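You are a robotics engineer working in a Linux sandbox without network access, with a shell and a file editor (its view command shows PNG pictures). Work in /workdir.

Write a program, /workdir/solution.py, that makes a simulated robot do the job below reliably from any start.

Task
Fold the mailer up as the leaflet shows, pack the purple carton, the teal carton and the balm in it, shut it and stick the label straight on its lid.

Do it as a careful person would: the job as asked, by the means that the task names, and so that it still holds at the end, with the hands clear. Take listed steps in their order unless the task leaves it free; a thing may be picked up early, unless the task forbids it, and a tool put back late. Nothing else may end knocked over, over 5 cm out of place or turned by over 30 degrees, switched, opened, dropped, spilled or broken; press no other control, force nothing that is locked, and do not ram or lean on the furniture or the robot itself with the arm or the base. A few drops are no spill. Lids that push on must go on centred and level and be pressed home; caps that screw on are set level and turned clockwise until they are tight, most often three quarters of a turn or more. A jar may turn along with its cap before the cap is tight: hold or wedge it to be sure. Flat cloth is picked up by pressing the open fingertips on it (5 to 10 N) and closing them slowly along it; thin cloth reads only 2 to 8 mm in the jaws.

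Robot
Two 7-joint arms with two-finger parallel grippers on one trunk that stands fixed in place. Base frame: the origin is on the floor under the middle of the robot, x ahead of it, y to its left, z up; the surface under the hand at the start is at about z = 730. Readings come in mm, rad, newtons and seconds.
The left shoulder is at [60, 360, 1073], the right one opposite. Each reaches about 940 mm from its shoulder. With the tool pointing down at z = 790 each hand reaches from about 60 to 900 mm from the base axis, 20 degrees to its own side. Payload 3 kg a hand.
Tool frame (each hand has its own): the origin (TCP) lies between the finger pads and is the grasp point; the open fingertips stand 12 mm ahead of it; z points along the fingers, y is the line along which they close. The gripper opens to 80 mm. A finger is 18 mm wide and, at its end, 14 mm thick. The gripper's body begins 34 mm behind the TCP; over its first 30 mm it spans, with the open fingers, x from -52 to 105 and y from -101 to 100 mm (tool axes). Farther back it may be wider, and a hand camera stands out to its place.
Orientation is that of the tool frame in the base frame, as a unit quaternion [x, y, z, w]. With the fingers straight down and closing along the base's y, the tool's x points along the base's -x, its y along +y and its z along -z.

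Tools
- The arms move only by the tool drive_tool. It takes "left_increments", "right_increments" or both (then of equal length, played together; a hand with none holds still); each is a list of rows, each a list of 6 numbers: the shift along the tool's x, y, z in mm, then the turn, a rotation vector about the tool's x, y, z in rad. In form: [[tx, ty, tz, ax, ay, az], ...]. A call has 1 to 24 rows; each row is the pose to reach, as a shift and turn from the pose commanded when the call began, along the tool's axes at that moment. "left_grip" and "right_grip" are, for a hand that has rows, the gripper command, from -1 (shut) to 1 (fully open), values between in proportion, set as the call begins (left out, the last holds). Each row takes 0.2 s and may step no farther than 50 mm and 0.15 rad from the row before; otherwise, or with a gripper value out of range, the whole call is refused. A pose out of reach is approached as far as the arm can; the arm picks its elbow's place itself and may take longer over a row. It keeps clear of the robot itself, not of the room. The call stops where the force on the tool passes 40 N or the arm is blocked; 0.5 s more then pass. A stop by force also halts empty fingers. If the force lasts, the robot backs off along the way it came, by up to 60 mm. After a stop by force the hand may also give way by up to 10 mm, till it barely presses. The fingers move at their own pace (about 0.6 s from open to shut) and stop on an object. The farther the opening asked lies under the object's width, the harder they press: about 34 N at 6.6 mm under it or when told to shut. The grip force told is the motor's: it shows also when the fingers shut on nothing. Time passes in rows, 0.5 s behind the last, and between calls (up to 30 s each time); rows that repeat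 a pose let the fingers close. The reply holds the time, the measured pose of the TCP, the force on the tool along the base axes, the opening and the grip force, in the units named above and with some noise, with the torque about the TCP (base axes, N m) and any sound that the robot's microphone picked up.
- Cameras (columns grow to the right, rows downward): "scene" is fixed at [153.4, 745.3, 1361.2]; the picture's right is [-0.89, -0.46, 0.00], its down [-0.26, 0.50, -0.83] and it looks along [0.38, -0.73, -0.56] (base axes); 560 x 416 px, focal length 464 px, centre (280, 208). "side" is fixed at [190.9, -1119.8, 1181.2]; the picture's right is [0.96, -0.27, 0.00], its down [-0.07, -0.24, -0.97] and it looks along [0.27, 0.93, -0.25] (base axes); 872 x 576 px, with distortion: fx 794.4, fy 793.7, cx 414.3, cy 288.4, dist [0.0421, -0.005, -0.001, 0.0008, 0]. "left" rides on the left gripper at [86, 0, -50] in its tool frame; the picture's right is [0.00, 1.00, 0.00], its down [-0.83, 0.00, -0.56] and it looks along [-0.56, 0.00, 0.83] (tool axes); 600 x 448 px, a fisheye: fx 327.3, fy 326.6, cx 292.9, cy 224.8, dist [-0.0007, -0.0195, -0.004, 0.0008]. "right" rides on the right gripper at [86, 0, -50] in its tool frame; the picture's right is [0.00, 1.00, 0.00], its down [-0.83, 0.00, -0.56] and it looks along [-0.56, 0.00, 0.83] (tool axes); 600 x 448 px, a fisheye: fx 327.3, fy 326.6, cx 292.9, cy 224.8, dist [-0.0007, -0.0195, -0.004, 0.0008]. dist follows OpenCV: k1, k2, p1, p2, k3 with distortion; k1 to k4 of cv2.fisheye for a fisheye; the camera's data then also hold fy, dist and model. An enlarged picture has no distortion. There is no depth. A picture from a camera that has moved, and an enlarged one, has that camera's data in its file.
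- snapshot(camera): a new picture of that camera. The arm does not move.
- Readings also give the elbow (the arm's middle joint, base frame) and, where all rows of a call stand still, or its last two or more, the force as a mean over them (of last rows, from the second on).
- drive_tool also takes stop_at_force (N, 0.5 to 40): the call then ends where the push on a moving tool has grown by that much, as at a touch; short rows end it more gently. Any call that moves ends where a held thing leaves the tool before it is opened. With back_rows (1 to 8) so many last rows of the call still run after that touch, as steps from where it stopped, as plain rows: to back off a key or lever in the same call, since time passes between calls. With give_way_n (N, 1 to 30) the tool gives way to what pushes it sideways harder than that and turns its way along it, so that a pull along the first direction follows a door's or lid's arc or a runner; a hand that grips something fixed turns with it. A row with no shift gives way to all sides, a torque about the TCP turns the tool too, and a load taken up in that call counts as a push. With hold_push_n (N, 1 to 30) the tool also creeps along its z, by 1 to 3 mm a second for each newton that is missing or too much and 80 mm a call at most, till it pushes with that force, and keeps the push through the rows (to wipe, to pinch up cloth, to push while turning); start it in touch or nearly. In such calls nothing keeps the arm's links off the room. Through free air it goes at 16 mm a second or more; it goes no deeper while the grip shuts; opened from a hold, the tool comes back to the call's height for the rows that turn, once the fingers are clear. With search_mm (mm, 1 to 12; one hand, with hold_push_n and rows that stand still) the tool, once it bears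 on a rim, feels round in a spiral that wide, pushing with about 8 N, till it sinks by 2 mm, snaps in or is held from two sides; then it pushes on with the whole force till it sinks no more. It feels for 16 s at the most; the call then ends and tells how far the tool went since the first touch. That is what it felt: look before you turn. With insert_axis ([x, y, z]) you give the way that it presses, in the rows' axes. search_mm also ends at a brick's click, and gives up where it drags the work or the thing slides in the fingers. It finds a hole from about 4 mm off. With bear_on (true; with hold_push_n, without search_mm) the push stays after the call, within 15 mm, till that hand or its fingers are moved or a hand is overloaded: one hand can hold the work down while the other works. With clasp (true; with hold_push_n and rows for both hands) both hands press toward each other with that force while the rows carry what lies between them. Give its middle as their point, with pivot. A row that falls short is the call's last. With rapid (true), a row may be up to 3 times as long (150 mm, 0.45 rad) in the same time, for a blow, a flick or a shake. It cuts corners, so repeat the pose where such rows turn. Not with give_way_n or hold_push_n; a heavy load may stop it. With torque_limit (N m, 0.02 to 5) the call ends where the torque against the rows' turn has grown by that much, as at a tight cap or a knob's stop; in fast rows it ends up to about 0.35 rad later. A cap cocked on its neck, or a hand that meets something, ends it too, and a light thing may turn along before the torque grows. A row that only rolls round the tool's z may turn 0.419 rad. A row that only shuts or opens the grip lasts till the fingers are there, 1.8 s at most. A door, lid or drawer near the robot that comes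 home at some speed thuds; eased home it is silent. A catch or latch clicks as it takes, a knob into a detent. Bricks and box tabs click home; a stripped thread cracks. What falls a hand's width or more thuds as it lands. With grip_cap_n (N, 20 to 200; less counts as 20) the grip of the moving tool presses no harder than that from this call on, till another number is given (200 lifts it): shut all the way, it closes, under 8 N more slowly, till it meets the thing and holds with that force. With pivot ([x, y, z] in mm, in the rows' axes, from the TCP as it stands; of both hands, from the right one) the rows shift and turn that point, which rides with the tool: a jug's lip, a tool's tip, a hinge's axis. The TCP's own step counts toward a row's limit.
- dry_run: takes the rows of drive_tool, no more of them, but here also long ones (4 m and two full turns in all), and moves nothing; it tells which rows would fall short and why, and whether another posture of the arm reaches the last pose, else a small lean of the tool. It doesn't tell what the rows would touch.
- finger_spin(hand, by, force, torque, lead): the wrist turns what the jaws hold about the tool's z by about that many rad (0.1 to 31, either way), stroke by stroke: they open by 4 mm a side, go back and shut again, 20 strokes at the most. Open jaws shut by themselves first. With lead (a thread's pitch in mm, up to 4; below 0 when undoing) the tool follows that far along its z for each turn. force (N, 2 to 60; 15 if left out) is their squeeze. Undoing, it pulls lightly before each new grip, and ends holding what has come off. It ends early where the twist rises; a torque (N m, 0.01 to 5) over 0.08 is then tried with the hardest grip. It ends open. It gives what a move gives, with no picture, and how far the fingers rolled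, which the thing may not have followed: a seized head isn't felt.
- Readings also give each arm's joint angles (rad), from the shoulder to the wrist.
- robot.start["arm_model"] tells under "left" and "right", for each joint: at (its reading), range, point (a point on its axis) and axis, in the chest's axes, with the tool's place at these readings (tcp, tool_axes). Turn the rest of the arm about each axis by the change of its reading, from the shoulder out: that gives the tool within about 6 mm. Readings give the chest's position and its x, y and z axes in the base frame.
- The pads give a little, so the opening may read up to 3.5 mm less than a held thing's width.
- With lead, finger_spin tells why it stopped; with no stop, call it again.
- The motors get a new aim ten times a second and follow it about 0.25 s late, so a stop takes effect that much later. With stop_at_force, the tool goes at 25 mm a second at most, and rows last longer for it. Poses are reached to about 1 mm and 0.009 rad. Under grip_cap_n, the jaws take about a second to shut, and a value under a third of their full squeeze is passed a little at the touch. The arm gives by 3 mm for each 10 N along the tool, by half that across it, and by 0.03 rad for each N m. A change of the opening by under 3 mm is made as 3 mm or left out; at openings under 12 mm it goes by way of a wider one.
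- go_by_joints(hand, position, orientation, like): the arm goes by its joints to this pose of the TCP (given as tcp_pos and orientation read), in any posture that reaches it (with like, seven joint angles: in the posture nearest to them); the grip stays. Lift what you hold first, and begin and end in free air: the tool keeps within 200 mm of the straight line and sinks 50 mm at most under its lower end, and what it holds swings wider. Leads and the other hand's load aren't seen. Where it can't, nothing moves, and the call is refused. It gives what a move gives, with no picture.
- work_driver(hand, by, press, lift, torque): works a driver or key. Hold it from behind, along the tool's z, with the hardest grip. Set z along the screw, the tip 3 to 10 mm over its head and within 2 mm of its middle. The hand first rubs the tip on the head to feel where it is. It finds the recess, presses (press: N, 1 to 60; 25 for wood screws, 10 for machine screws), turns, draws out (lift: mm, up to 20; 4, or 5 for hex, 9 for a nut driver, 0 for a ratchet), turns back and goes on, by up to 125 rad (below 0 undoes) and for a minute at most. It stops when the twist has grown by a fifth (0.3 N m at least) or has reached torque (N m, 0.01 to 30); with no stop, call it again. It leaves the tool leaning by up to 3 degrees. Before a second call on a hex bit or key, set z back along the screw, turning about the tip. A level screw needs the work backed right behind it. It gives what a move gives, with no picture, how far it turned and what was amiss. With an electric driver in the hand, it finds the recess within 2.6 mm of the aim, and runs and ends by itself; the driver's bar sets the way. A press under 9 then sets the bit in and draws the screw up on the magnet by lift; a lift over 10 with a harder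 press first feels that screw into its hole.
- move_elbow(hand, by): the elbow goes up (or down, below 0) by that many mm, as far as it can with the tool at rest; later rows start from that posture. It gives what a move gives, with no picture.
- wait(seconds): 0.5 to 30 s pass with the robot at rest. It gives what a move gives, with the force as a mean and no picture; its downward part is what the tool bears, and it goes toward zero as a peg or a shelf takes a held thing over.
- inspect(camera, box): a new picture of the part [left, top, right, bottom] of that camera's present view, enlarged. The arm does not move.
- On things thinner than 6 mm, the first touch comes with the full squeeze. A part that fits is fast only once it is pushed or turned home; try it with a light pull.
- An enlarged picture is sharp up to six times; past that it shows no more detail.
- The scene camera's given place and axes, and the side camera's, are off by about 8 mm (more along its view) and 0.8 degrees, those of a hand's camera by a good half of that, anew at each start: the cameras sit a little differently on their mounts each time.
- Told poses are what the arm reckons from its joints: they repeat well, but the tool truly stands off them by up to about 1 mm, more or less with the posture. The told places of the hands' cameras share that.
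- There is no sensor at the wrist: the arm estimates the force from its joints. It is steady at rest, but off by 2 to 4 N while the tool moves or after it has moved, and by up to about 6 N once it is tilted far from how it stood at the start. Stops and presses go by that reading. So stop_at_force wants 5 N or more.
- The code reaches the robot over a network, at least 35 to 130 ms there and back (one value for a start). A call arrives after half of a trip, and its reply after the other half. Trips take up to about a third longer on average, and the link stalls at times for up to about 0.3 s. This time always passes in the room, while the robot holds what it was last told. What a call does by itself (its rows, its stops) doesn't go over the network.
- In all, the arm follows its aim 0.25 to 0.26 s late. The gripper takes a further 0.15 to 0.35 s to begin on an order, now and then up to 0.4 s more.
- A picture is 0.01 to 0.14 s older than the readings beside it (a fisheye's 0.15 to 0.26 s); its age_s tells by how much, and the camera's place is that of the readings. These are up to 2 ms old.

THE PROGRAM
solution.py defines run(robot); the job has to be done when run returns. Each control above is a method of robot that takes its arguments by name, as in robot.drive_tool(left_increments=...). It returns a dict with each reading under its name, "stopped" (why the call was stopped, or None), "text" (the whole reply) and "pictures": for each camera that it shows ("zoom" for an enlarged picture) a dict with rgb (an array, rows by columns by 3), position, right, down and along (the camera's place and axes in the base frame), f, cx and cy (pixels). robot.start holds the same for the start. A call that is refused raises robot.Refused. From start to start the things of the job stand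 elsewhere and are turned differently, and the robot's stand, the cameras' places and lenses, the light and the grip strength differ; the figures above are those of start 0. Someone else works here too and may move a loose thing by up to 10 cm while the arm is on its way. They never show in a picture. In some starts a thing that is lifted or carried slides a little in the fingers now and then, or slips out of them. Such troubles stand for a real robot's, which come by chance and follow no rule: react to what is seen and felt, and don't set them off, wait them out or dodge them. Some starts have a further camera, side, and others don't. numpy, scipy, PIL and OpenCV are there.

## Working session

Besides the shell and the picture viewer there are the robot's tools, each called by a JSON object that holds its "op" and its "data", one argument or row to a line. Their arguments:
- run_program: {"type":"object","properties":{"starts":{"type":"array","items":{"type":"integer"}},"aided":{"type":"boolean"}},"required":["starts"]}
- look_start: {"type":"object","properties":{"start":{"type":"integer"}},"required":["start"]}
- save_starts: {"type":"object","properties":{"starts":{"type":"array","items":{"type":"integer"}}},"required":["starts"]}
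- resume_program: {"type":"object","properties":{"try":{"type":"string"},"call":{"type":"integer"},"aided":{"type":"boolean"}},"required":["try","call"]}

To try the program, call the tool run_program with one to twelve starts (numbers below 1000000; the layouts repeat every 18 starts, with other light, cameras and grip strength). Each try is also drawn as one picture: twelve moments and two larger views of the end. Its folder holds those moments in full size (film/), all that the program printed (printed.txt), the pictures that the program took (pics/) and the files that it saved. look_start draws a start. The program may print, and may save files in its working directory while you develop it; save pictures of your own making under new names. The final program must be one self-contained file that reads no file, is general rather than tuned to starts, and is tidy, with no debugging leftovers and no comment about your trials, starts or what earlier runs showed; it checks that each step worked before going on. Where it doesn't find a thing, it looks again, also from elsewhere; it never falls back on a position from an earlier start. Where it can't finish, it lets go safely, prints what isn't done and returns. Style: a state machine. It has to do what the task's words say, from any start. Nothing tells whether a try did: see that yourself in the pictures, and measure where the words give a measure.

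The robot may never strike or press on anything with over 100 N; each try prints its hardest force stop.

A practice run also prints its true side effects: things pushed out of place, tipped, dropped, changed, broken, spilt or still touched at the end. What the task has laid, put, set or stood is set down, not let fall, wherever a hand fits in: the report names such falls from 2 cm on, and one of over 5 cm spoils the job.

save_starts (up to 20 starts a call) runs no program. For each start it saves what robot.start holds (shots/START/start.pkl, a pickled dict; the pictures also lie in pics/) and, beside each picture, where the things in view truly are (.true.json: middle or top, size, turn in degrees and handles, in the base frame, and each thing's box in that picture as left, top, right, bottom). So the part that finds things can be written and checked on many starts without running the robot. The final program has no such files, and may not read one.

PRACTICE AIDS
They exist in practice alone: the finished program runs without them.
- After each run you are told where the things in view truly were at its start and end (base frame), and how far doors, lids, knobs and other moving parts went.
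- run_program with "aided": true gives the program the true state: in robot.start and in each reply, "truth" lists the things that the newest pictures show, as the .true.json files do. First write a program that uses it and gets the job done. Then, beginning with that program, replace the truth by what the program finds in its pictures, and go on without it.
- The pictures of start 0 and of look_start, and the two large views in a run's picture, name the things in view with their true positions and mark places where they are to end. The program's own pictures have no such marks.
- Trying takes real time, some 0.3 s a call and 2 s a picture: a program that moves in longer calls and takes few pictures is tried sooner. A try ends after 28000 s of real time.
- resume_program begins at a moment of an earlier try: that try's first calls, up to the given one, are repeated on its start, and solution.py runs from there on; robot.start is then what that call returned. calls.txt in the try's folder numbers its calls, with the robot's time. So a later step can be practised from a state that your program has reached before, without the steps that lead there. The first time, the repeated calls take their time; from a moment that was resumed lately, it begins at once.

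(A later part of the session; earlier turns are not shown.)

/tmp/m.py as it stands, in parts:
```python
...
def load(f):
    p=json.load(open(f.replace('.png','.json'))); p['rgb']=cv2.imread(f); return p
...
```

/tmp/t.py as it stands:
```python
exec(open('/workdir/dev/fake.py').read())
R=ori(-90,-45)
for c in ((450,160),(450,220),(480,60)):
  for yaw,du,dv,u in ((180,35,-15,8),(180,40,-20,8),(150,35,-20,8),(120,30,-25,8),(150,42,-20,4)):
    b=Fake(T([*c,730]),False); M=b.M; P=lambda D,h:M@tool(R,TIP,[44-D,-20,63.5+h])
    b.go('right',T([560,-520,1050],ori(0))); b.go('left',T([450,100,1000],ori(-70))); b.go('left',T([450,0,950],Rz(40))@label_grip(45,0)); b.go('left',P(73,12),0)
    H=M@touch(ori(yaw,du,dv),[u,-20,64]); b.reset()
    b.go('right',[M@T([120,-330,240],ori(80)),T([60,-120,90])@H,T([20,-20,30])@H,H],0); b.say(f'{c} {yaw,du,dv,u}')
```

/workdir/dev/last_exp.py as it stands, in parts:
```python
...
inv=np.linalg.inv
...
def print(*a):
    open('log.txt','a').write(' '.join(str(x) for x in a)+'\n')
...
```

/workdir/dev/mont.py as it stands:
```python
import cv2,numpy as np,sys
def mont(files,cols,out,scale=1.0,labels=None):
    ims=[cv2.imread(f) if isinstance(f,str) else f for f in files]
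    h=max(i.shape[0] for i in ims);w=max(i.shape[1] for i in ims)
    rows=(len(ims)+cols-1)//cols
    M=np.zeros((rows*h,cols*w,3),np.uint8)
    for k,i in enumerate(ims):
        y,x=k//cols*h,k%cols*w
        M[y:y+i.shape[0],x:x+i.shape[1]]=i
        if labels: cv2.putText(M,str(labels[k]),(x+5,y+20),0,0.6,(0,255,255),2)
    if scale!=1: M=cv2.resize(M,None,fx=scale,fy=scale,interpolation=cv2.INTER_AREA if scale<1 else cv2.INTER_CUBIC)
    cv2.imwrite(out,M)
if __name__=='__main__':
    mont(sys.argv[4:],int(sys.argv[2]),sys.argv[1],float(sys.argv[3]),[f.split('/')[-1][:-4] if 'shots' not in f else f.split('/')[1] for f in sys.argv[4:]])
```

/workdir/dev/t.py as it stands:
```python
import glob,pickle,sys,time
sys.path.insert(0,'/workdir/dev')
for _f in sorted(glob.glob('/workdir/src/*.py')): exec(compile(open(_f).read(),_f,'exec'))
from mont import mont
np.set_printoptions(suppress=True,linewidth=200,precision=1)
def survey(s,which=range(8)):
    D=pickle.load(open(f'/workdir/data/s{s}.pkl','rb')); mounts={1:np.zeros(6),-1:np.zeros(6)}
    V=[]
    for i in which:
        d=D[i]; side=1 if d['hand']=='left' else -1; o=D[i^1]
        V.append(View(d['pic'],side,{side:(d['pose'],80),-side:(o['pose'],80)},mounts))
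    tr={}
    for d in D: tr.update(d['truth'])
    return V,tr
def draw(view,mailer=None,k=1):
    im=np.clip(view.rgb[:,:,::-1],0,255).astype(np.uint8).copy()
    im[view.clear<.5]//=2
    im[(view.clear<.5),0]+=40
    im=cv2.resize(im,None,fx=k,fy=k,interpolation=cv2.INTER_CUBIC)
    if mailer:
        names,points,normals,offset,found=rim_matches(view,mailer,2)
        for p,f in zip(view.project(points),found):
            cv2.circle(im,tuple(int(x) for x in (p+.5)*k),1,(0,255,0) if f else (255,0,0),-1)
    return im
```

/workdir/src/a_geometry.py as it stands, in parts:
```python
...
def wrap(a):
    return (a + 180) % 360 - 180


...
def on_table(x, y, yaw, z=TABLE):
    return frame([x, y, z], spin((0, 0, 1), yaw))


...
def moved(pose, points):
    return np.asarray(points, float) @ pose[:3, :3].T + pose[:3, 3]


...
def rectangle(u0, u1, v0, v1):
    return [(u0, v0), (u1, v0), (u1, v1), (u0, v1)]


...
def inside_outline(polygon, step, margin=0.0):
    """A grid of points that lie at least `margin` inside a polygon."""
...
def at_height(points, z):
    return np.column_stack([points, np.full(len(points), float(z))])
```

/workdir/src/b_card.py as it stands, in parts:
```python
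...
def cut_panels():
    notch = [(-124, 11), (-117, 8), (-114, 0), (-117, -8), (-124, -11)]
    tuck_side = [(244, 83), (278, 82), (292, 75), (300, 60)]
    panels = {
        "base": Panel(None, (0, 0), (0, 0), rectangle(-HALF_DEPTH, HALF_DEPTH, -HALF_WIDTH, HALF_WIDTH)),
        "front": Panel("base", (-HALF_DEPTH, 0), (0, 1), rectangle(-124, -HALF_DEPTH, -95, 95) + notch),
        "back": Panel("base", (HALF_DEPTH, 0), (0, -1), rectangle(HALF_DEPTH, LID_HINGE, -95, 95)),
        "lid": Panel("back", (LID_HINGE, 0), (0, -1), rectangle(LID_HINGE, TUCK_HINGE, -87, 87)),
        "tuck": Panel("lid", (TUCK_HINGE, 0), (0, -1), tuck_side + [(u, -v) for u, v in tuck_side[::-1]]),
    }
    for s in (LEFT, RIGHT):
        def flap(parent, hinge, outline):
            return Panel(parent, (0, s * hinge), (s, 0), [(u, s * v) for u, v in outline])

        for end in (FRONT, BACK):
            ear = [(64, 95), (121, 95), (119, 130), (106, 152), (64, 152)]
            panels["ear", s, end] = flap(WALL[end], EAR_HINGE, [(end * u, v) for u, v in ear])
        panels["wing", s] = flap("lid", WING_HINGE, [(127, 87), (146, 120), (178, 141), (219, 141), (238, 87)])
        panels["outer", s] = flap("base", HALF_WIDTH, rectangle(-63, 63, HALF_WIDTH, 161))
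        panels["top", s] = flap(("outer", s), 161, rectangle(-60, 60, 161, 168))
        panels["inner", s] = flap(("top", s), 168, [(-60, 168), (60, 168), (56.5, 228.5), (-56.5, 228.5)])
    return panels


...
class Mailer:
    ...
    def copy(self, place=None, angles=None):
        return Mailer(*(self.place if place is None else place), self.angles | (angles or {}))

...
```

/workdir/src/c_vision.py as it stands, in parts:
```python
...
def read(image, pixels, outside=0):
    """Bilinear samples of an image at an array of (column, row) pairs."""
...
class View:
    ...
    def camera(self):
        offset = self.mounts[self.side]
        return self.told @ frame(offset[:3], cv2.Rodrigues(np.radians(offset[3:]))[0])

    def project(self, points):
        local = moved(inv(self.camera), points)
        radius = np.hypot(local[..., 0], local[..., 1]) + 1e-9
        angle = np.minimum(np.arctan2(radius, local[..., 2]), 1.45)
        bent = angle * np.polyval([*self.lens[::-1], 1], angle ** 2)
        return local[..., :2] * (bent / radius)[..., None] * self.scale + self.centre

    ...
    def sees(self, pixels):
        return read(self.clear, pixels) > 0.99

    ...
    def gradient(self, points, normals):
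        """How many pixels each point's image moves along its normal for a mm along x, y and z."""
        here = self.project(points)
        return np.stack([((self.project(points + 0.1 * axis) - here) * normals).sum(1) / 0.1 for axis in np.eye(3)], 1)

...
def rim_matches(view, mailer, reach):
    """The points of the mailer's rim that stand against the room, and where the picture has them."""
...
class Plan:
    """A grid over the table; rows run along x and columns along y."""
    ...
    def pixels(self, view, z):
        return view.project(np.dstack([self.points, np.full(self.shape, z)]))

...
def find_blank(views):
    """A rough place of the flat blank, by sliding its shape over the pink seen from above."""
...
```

View /workdir/v/a.png

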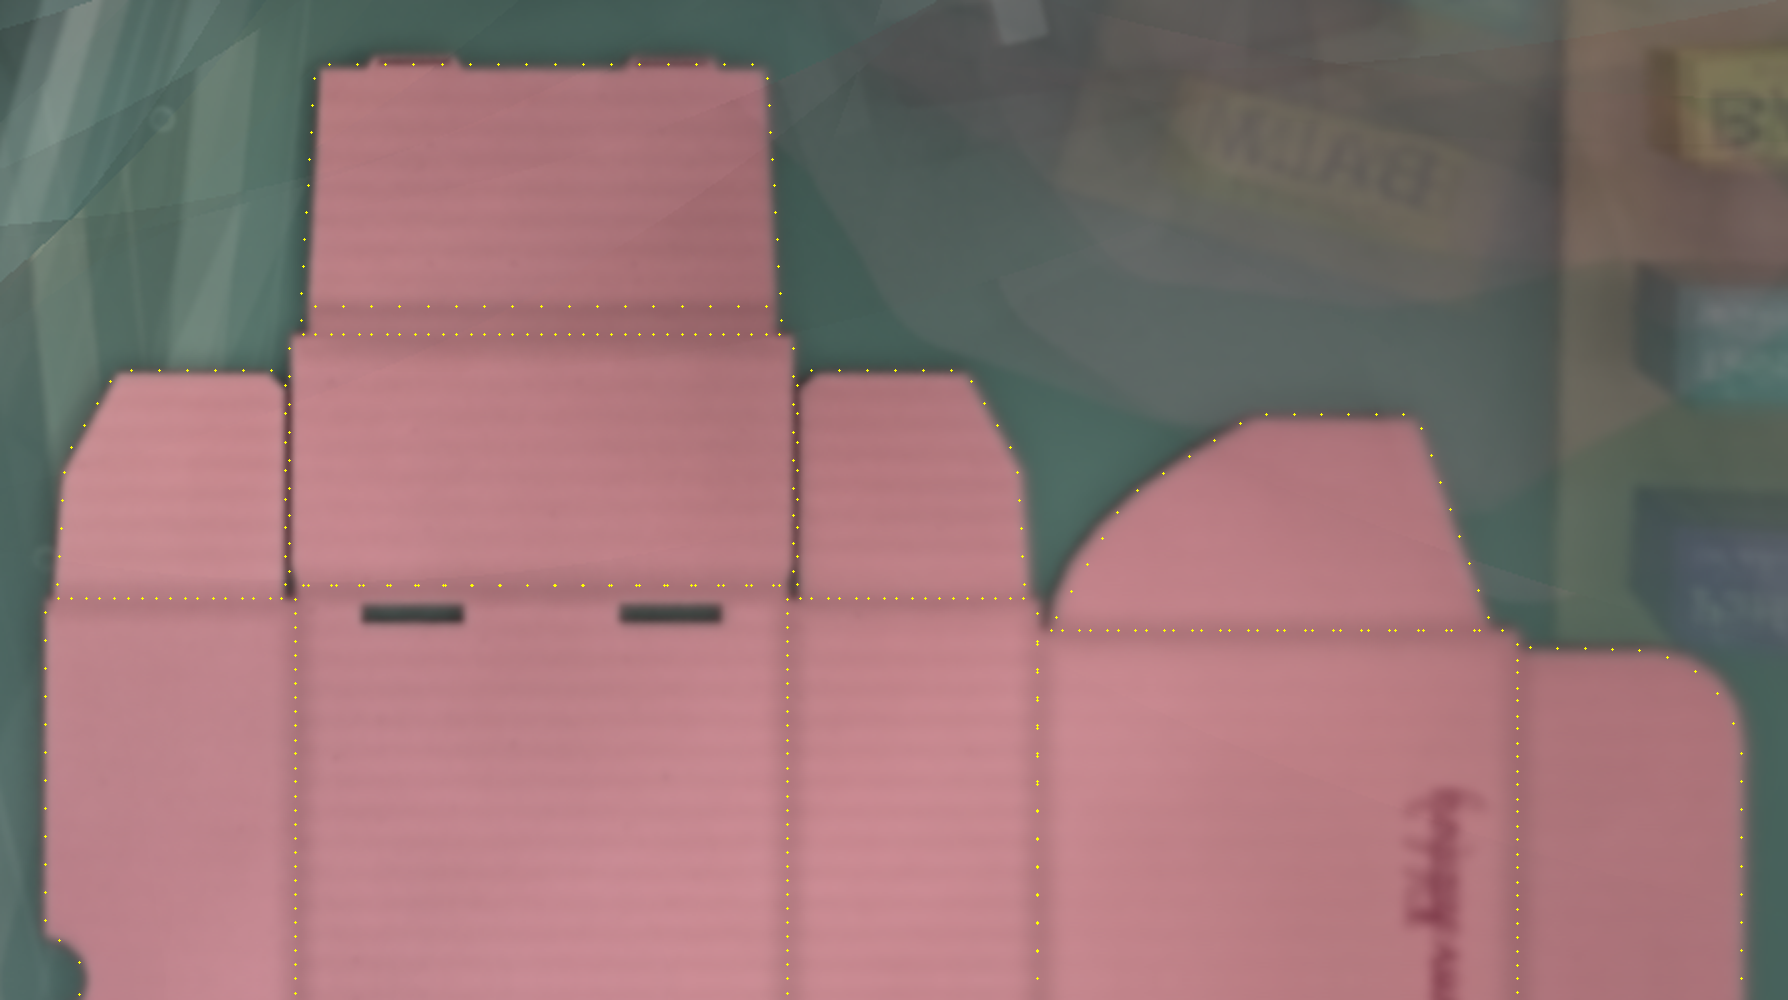

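```bash
cd /workdir; python - <<'E'
import re
s=open('src/b_card.py').read()
s=s.replace('''    notch = [(-124, 11), (-117, 8), (-114, 0), (-117, -8), (-124, -11)]
    tuck_side = [(244, 83), (278, 82), (292, 75), (300, 60)]
''','''    notch = [(-124, 11), (-116.5, 7.5), (-113.5, 0), (-116.5, -7.5), (-124, -11)]
    tuck_side = [(244, 82.5), (278, 82), (287, 80), (294, 74.5), (298.5, 67.5), (300.5, 59)]
    ear = [(64, 95), (122, 95), (119.5, 126.5), (106.5, 151.3), (67.5, 151.3), (64, 148)]
    wing = [(126, 87), (131, 101), (142, 115), (158, 129), (177.5, 140), (219, 140), (236.5, 87)]
    inner = [(59, 168), (56.5, 227.5), (42.5, 227.5), (41.5, 230), (22.5, 230), (21.5, 227.5)]
''')
s=s.replace('''            ear = [(64, 95), (121, 95), (119, 130), (106, 152), (64, 152)]
''','')
s=s.replace('[(127, 87), (146, 120), (178, 141), (219, 141), (238, 87)]','wing')
s=s.replace('[(-60, 168), (60, 168), (56.5, 228.5), (-56.5, 228.5)]','inner + [(-u, v) for u, v in inner[::-1]]')
open('src/b_card.py','w').write(s)
E
cat > /tmp/a.py <<'E'
exec(open('dev/t.py').read())
from collections import defaultdict
R=defaultdict(list); E=[]
for s in range(18):
    V,tr=survey(s); t=tr['mailer']; T=np.array([*t['centre'][:2],wrap(t['yaw']+90)])
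    g=find_blank(V[:2]); o=[]
    for idx in ((0,1,2,3),(0,1,4,5),range(6),range(8)):
        for k in (1,-1): V[0].mounts[k][:]=0
        f=Fit([V[i] for i in idx],g,calibrate=True); o.append(f.mailer.place-T)
    E.append(o); print(s,*o)
    I=inv(f.mailer.pose)
    for v in V:
        names,points,normals,offset,found=rim_matches(v,f.mailer,2)
        g=np.linalg.norm(v.gradient(points,normals)[:,:2],axis=1)
        for n,p,o,k,gg in zip(names,moved(I,points),offset,found,g):
            if k and gg>.7: R[(n if isinstance(n,str) else n[0],round(p[0]),abs(round(p[1])))].append(o/gg)
E=np.array(E); print(E.mean(0),E.std(0))
cur=None
for k in sorted(R):
    if len(R[k])<25: continue
    if k[0]!=cur: print('\n',k[0],end=' '); cur=k[0]
    print(f'({k[1]},{k[2]}):{np.median(R[k]):.1f}',end=' ')
E
python /tmp/a.py
```

```text
0 [-0.1 -1.4 -0.6] [-3.9 -1.3 -0.2] [ 0.  -1.2 -0.6] [-0.4 -0.5 -0.4]
1 [0.9 0.5 0.3] [-0.9  0.3  0.3] [0.9 0.3 0.4] [0.7 0.2 0.3]
2 [-1.6 -0.1  0.7] [-1.8 -1.6  0.3] [-1.3  0.   0.6] [-0.9  0.5  0.3]
3 [-1.1  0.6 -0.5] [-3.4 -0.1 -0.6] [-1.1  0.5 -0.3] [-1.5 -0.5 -0.6]
4 [-3.9 -3.2 -0. ] [-3.3 -3.9  0.1] [-2.7 -0.5 -0.2] [-1.5 -0.3 -0.7]
5 [-2.9 -0.9  0.6] [-1.7 -1.   0.2] [-2.8 -0.8  0.4] [-0.7 -0.7  0.1]
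6 [-2.9 -0.1  0.4] [-3.9 -0.6  0.2] [-2.7 -0.1  0.4] [-2.4 -0.1  0.2]
7 [-1.  -0.4 -0.3] [-3.1 -0.1 -0.2] [-1.2 -0.5 -0.3] [-1.  -0.4 -0.4]
8 [ 0.6 -0.6 -0.4] [-0.7 -0.2 -0.1] [ 1.  -0.2 -0.5] [ 0.7 -0.3 -0.3]
9 [-1.3 -1.3 -0.2] [-2.4 -2.1 -0.2] [-1.5 -1.4 -0.1] [-0.7 -1.4 -0.4]
10 [-0.1 -0.1  0.1] [-1.5 -0.1  0.1] [ 0.1 -0.4 -0.1] [-0.  -0.2 -0.1]
11 [-0.4 -0.3  0.5] [-0.3 -0.   0.4] [0.  0.5 0.3] [0.  0.8 0.2]
12 [-1.6  0.4  0. ] [-3.1 -0.  -0.1] [-1.4  0.1 -0.2] [-1.2  0.3 -0.2]
13 [ 0.7 -2.2 -0.6] [-0.5 -2.  -0.7] [ 0.6 -1.9 -0.5] [ 0.8 -1.7 -0.3]
14 [ 0.6 -2.3  0.1] [ 0.8 -2.1  0.1] [ 0.5 -2.2  0. ] [ 0.4 -2.2  0.1]
15 [-0.7  0.6 -0. ] [-1.6 -0.1 -0.1] [-0.6  0.7 -0. ] [-0.5  0.4 -0.1]
16 [-0.9  2.   0.7] [-1.9  0.6  0.6] [-0.8  2.3  0.8] [-0.7  0.8  0.1]
17 [-1.8 -4.1  0.1] [-0.9 -3.7 -0.5] [-1.7 -3.5  0.3] [ 0.3  1.3 -0.3]
[[-1.  -0.7  0. ]
 [-1.9 -1.  -0. ]
 [-0.8 -0.5  0. ]
 [-0.5 -0.2 -0.1]] [[1.3 1.4 0.4]
 [1.3 1.3 0.3]
 [1.2 1.2 0.4]
 [0.9 0.9 0.3]]

 ear (-122,98):0.2 (-121,104):0.2 (-121,111):0.3 (-120,117):0.3 (-120,123):0.3 (-118,130):0.1 (-115,136):-0.0 (-111,142):-0.1 (-108,148):-0.4 (-103,151):-0.0 (-97,151):0.1 (-90,151):0.1 (-84,151):0.1 (-77,151):0.1 (-71,151):0.0 (71,151):0.0 (77,151):0.2 (84,151):0.2 (90,151):0.2 (97,151):0.2 (103,151):0.2 (108,148):0.2 (111,142):0.3 (115,136):0.5 (118,130):0.6 (120,117):0.6 (120,123):0.6 (121,104):0.6 (121,111):0.6 
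 front (-124,14):0.1 (-124,15):0.1 (-124,22):0.1 (-124,28):0.1 (-124,29):0.0 (-124,35):0.1 (-124,36):0.1 (-124,42):0.1 (-124,49):0.1 (-124,50):0.1 (-124,56):0.1 (-124,57):0.2 (-124,63):-0.0 (-124,64):0.1 (-124,70):0.1 (-124,77):0.1 (-124,78):0.1 (-124,84):0.1 (-124,91):-0.1 (-124,92):0.1 (-120,9):-0.2 (-115,4):-0.5 
 inner (-59,171):-0.3 (-59,178):-0.3 (-58,185):-0.3 (-58,191):-0.4 (-58,198):-0.5 (-57,204):-0.6 (-57,211):-0.6 (-57,218):-0.7 (-57,224):-0.7 (-53,228):0.0 (-46,228):0.1 (-42,229):1.2 (-38,230):0.4 (-32,230):0.4 (-26,230):0.4 (-22,229):1.2 (-18,228):0.3 (-11,227):0.0 (-11,228):0.1 (-4,228):0.4 (4,228):0.2 (11,227):0.2 (11,228):0.1 (18,228):0.3 (22,229):0.8 (26,230):0.4 (32,230):0.4 (38,230):0.5 (42,229):1.5 (46,228):0.5 (53,227):0.1 (53,228):0.3 (57,204):-0.1 (57,211):-0.2 (57,218):-0.2 (57,224):-0.2 (58,185):-0.1 (58,191):-0.1 (58,198):-0.1 (59,171):-0.2 (59,178):-0.1 
 lid (240,87):0.8 
 outer (-63,158):-0.1 (63,158):0.2 
 top (-60,164):-1.1 (60,164):-0.9 
 tuck (247,82):-0.1 (254,82):-0.2 (261,82):-0.0 (268,82):0.0 (275,82):0.1 
 wing (133,103):0.8 (136,108):1.0 (140,113):0.9 (145,117):0.6 (150,122):0.6 (155,127):-0.0 (161,131):0.0 (168,134):0.2 (174,138):0.2 (181,140):0.1 (188,140):0.2 (195,140):0.1 (202,140):0.1 (209,140):0.1 (216,140):0.1 (220,137):-0.3 (222,130):-0.5 (224,123):-0.3 (227,117):-0.0 (229,110):-0.0 (231,104):0.2 (233,97):0.5 (235,90):0.6 
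```

```bash
cd /workdir; cat > /tmp/a.py <<'E'
exec(open('dev/t.py').read())
np.set_printoptions(precision=2)
for s in (0,5,6,13,14,17,2,9):
    V,tr=survey(s); t=tr['mailer']; T=np.array([*t['centre'][:2],wrap(t['yaw']+90)])
    D=pickle.load(open(f'/workdir/data/s{s}.pkl','rb'))
    g=find_blank(V[:2]); f=Fit(V,g,calibrate=True); print(s,f.mailer.place-T,[round(d['pic']['age_s'],2) for d in D],[round(d['t'],1) for d in D])
    o=[]
    for v in V:
        names,points,normals,offset,found=rim_matches(v,f.mailer,3)
        ff=Fit([v],f.mailer,reaches=(3,3,2)); n2,p2,nn,o2,f2=rim_matches(v,ff.mailer,3)
        o.append('%.2f/%.2f(%.1f,%.1f,%.1f)'%(np.median(np.abs(offset[found]))*1.48,np.median(np.abs(o2[f2]))*1.48,*(ff.mailer.place-f.mailer.place)))
    print('   ',*o)
E
python /tmp/a.py
```

```text
0 [-0.37 -0.53 -0.42] [0.23, 0.19, 0.23, 0.19, 0.24, 0.17, 0.25, 0.19] [2.6, 2.6, 5.5, 5.5, 7.0, 7.0, 9.9, 9.9]
    0.56/0.28(-0.3,-1.1,0.1) 0.47/0.35(-0.5,-0.5,0.1) 0.43/0.41(0.1,0.2,-0.1) 0.42/0.39(0.1,-0.1,-0.1) 0.82/0.42(-1.3,-3.3,0.0) 1.98/0.47(-1.0,1.6,0.2) 0.69/0.51(1.3,0.0,0.1) 0.41/0.41(0.5,-0.7,0.1)
5 [-0.69 -0.67  0.09] [0.21, 0.21, 0.21, 0.2, 0.2, 0.2, 0.2, 0.23] [1.8, 1.8, 4.7, 4.7, 6.5, 6.5, 8.9, 8.9]
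    2.58/0.54(-3.2,2.4,0.1) 0.33/0.37(-0.1,0.1,0.0) 0.34/0.41(-0.2,-0.1,-0.0) 0.48/0.41(0.3,-0.3,-0.1) 0.35/0.33(0.1,0.0,0.0) 0.36/0.32(0.0,0.2,0.1) 0.88/0.42(1.4,0.0,0.1) 2.42/0.68(1.0,-3.2,0.1)
6 [-2.4  -0.08  0.2 ] [0.18, 0.22, 0.18, 0.24, 0.18, 0.24, 0.17, 0.22] [2.2, 2.2, 5.1, 5.1, 6.7, 6.7, 8.8, 8.8]
    0.52/0.41(-0.6,0.3,-0.0) 0.46/0.44(-0.2,-0.2,0.1) 1.02/0.69(-0.5,0.5,-0.3) 0.56/0.49(0.5,-0.2,-0.0) 0.46/0.33(0.2,-0.1,-0.0) 1.43/0.75(-0.5,1.2,0.2) 2.09/0.32(2.9,-0.6,-0.1) 3.00/0.48(3.8,1.2,0.1)
13 [ 0.78 -1.69 -0.27] [0.17, 0.23, 0.18, 0.21, 0.19, 0.21, 0.2, 0.23] [1.8, 1.8, 4.8, 4.8, 6.5, 6.5, 8.6, 8.6]
    0.50/0.44(-0.4,0.2,-0.1) 0.49/0.39(-0.7,-2.0,-0.1) 0.36/0.33(0.1,-0.1,0.0) 0.54/0.42(-0.2,-0.6,0.1) 0.67/0.66(0.1,-0.1,-0.3) 0.60/0.43(-0.3,0.2,0.2) 0.98/0.39(1.7,0.9,-0.3) 1.56/0.65(2.4,2.4,-0.4)
14 [ 0.38 -2.17  0.14] [0.21, 0.24, 0.23, 0.25, 0.23, 0.25, 0.21, 0.24] [1.6, 1.6, 4.6, 4.6, 6.4, 6.4, 8.9, 8.9]
    0.45/0.39(-0.1,-0.4,-0.0) 0.26/0.21(-0.4,0.1,0.0) 0.30/0.27(0.0,-0.2,0.1) 0.30/0.30(-0.1,0.4,-0.1) 0.39/0.32(0.1,0.2,0.0) 0.81/0.45(0.5,0.3,-0.4) 2.27/0.35(2.6,1.9,-0.0) 1.08/0.32(4.9,3.0,-0.2)
17 [ 0.31  1.29 -0.31] [0.23, 0.23, 0.21, 0.24, 0.21, 0.24, 0.24, 0.23] [1.4, 1.4, 4.3, 4.3, 5.8, 5.8, 8.0, 8.0]
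    4.12/0.50(-7.2,-2.7,0.1) 0.59/0.47(-0.5,-0.2,0.0) 0.43/0.37(0.2,-0.2,0.1) 0.56/0.48(0.6,-0.0,-0.1) 0.74/0.44(-0.6,-1.2,-0.1) 1.15/0.51(-1.2,0.9,0.2) 0.34/0.36(0.1,0.1,-0.0) 1.70/0.48(1.9,-2.4,0.5)
2 [-0.95  0.52  0.25] [0.19, 0.2, 0.18, 0.22, 0.2, 0.23, 0.19, 0.2] [2.0, 2.0, 5.2, 5.2, 7.0, 7.0, 9.4, 9.4]
    1.61/0.39(-2.8,0.8,-0.1) 0.60/0.48(0.3,-0.5,0.1) 0.59/0.43(-0.5,0.7,0.1) 0.42/0.34(-0.1,-0.7,0.0) 0.62/0.47(0.1,-0.2,-0.1) 0.74/0.34(-0.4,0.4,0.1) 0.65/0.36(1.2,-0.1,0.1) 0.58/0.36(0.2,-1.7,0.2)
9 [-0.66 -1.38 -0.39] [0.2, 0.19, 0.21, 0.17, 0.21, 0.19, 0.21, 0.17] [1.2, 1.2, 4.2, 4.2, 5.9, 5.9, 8.0, 8.0]
    0.45/0.38(-0.6,0.2,-0.0) 0.33/0.29(-0.3,-0.1,0.1) 0.50/0.51(0.1,0.0,0.1) 0.49/0.32(0.5,0.3,-0.0) 0.57/0.49(0.1,0.0,-0.1) 0.79/0.33(-0.9,0.8,0.1) 1.83/0.47(2.5,0.8,-0.1) 2.72/0.22(3.6,-0.8,0.3)
```

```bash
cd /workdir; cat > /tmp/a.py <<'E'
exec(open('dev/t.py').read())
plan=Plan(150,1050,-400,700,4); ims=[]; store={}
for s in range(18):
    V,tr=survey(s); f=Fit(V,find_blank(V[:2]),calibrate=True)
    store[s]=(f.mailer.place,V[0].mounts)
    mat=np.zeros(plan.shape); seen=np.zeros(plan.shape); acc=np.zeros(plan.shape+(3,)); W=np.zeros(plan.shape)+1e-12
    for v in V:
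        px=plan.pixels(v,TABLE); ok=v.sees(px); ch=read(v.chroma,px)
        mat+=ok*(ch<GREEN); seen+=ok
        d=np.dstack([plan.points,np.full(plan.shape,TABLE)])-v.camera[:3,3]; w=ok*(-d[...,2]/np.linalg.norm(d,axis=2))**30
        acc+=read(v.rgb,px)*w[...,None]; W+=w
    im=np.clip(acc/W[...,None],0,255).astype(np.uint8)[:,:,::-1].copy()
    im[(mat>=2)|((mat>=1)&(seen<=2))]=(60,160,60)
    im=np.ascontiguousarray(im[::-1,::-1]); im=cv2.resize(im,None,fx=1.5,fy=1.5)
    for x in range(200,1050,100): cv2.line(im,(0,int((1050-x)/4*1.5)),(10 if x%500 else 25,int((1050-x)/4*1.5)),(0,255,255),1)
    for y in range(-400,700,100): cv2.line(im,(int((700-y)/4*1.5),325),(int((700-y)/4*1.5),340),(0,255,255) if y else (0,0,255),1)
    ims.append(im)
pickle.dump(store,open('data/fits.pkl','wb'))
mont(ims,4,'v/a.png',1,list(range(18)))
E
python /tmp/a.py
```

```text
(no output)
```

View /workdir/v/a.png

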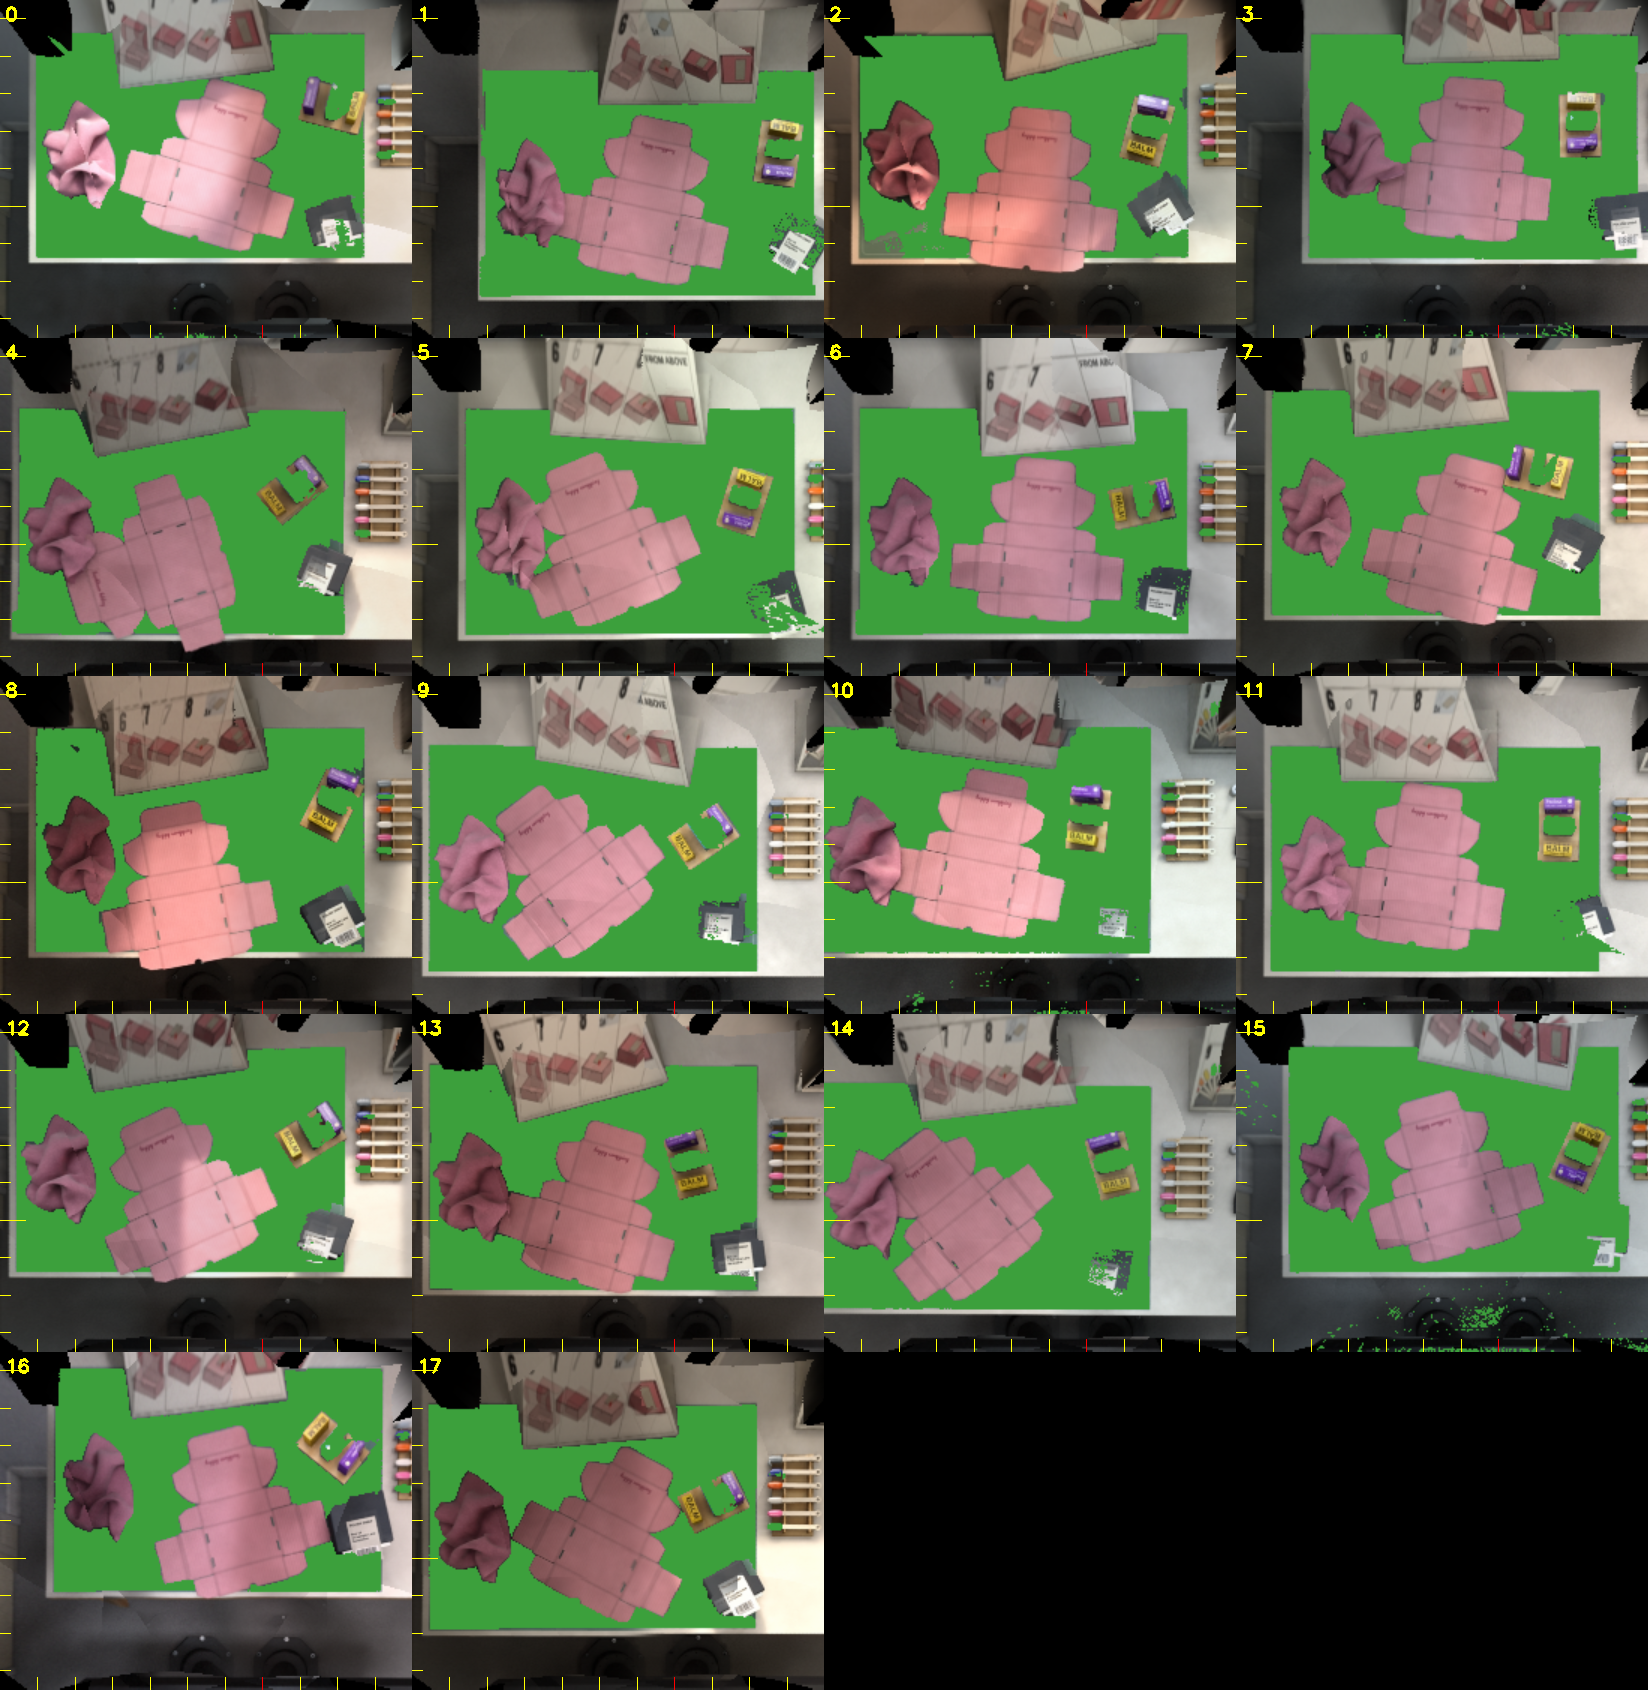

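```bash
cd /workdir; cat > /tmp/a.py <<'E'
exec(open('dev/t.py').read())
F=pickle.load(open('data/fits.pkl','rb')); ims=[]
for s in range(18):
    V,tr=survey(s); V[0].mounts.update(F[s][1])
    c=tr['teal carton']['centre']; plan=Plan(c[0]-100,c[0]+100,c[1]-100,c[1]+100,0.9)
    ims.append(np.clip(read(V[7].rgb,plan.pixels(V[7],762)),0,255).astype(np.uint8)[::-1,::-1,::-1])
    c=tr['label']['centre']; plan=Plan(c[0]-90,c[0]+110,c[1]-100,c[1]+100,0.9)
    ims.append(np.clip(read(V[1].rgb,plan.pixels(V[1],805)),0,255).astype(np.uint8)[::-1,::-1,::-1])
mont(ims,8,'v/a.png',1,[i//2 for i in range(36)])
E
python /tmp/a.py
```

```text
(no output)
```

View /workdir/v/a.png

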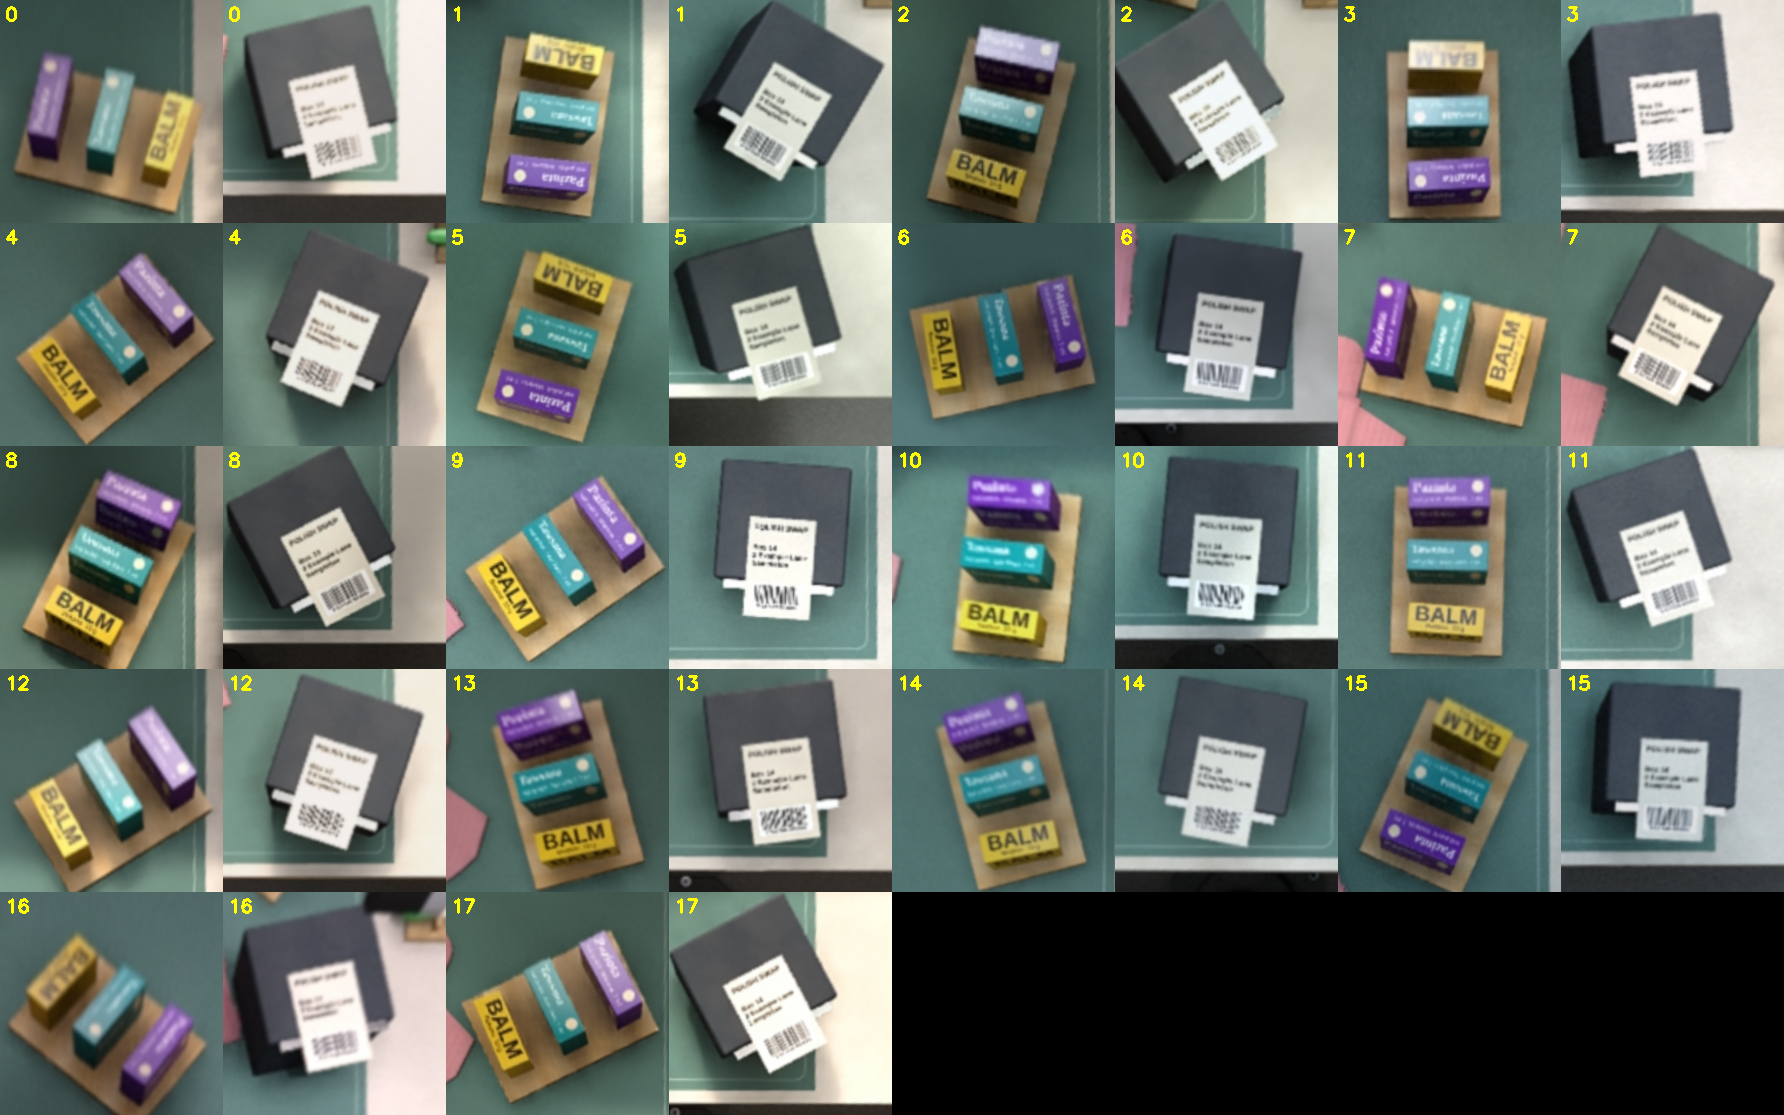

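```bash
cd /workdir; cat > /tmp/a.py <<'E'
exec(open('dev/t.py').read())
F=pickle.load(open('data/fits.pkl','rb')); from collections import defaultdict
S=defaultdict(list)
for s in range(18):
    V,tr=survey(s); V[0].mounts.update(F[s][1])
    for k in (1,7):
        v=V[k]; mat=np.median(v.rgb[(v.chroma<GREEN)&(v.clear>0)],0)
        def col(M,pts,z): 
            px=v.project(moved(M,at_height(pts,z))); ok=v.sees(px)
            return np.median(read(v.rgb,px)[ok],0) if ok.mean()>.5 else None
        o={}
        for n in ('purple carton','teal carton','balm'):
            t=tr[n]; o[n]=col(on_table(*t['centre'][:2],t['yaw'],0),inside_outline(rectangle(-33,33,-11,11),2),t['foot_top_z'][1])
        t=tr['teal carton']; o['wood']=col(on_table(*t['centre'][:2],t['yaw'],0),np.vstack([inside_outline(rectangle(-45,45,a,a+8),2) for a in(-32,24)]),736)
        t=tr['label']; o['label']=col(on_table(*t['centre'][:2],t['yaw']+90,0),inside_outline(rectangle(-40,40,-27,27),2),805)
        o['feeder']=col(on_table(*t['centre'][:2],t['yaw']+90,0),inside_outline(rectangle(50,90,-50,50),2),805)
        for n,c in o.items():
            if c is not None: l=np.log((c+5)/(mat+5)); S[n].append([l[0]-l[1],l[2]-l[1],l.mean()])
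        l=np.log(mat+5); S['mat'].append([l[0]-l[1],l[2]-l[1],l.mean()])
np.set_printoptions(precision=2)
for n,a in S.items(): a=np.array(a); print(n,len(a),'min',a.min(0),'p10',np.percentile(a,10,axis=0),'med',np.median(a,0),'p90',np.percentile(a,90,axis=0),'max',a.max(0))
E
python /tmp/a.py
```

```text
label 20 min [ 0.24 -0.01  0.56] p10 [ 0.26 -0.    0.6 ] med [0.29 0.01 0.73] p90 [0.32 0.07 0.96] max [0.33 0.08 1.1 ]
feeder 26 min [ 0.19  0.08 -0.5 ] p10 [ 0.21  0.1  -0.42] med [ 0.23  0.11 -0.29] p90 [ 0.26  0.13 -0.06] max [0.28 0.14 0.11]
mat 36 min [-0.39 -0.12  4.35] p10 [-0.35 -0.1   4.49] med [-0.28 -0.06  4.65] p90 [-0.22 -0.    4.84] max [-0.21  0.01  4.91]
purple carton 31 min [ 0.32  0.17 -0.  ] p10 [0.39 0.28 0.17] med [0.51 0.48 0.41] p90 [0.74 0.76 0.66] max [0.8  0.91 0.97]
teal carton 33 min [-0.81  0.05  0.  ] p10 [-0.49  0.06  0.17] med [-0.16  0.08  0.4 ] p90 [0.07 0.09 0.74] max [0.1 0.1 0.9]
balm 33 min [ 0.28 -1.23  0.02] p10 [ 0.34 -0.95  0.18] med [ 0.41 -0.49  0.33] p90 [ 0.47 -0.25  0.61] max [ 0.51 -0.13  0.83]
wood 34 min [-0.12 -0.41 -0.34] p10 [ 0.08 -0.34 -0.17] med [ 0.32 -0.22  0.12] p90 [0.49 0.15 0.41] max [0.53 0.35 0.73]
```

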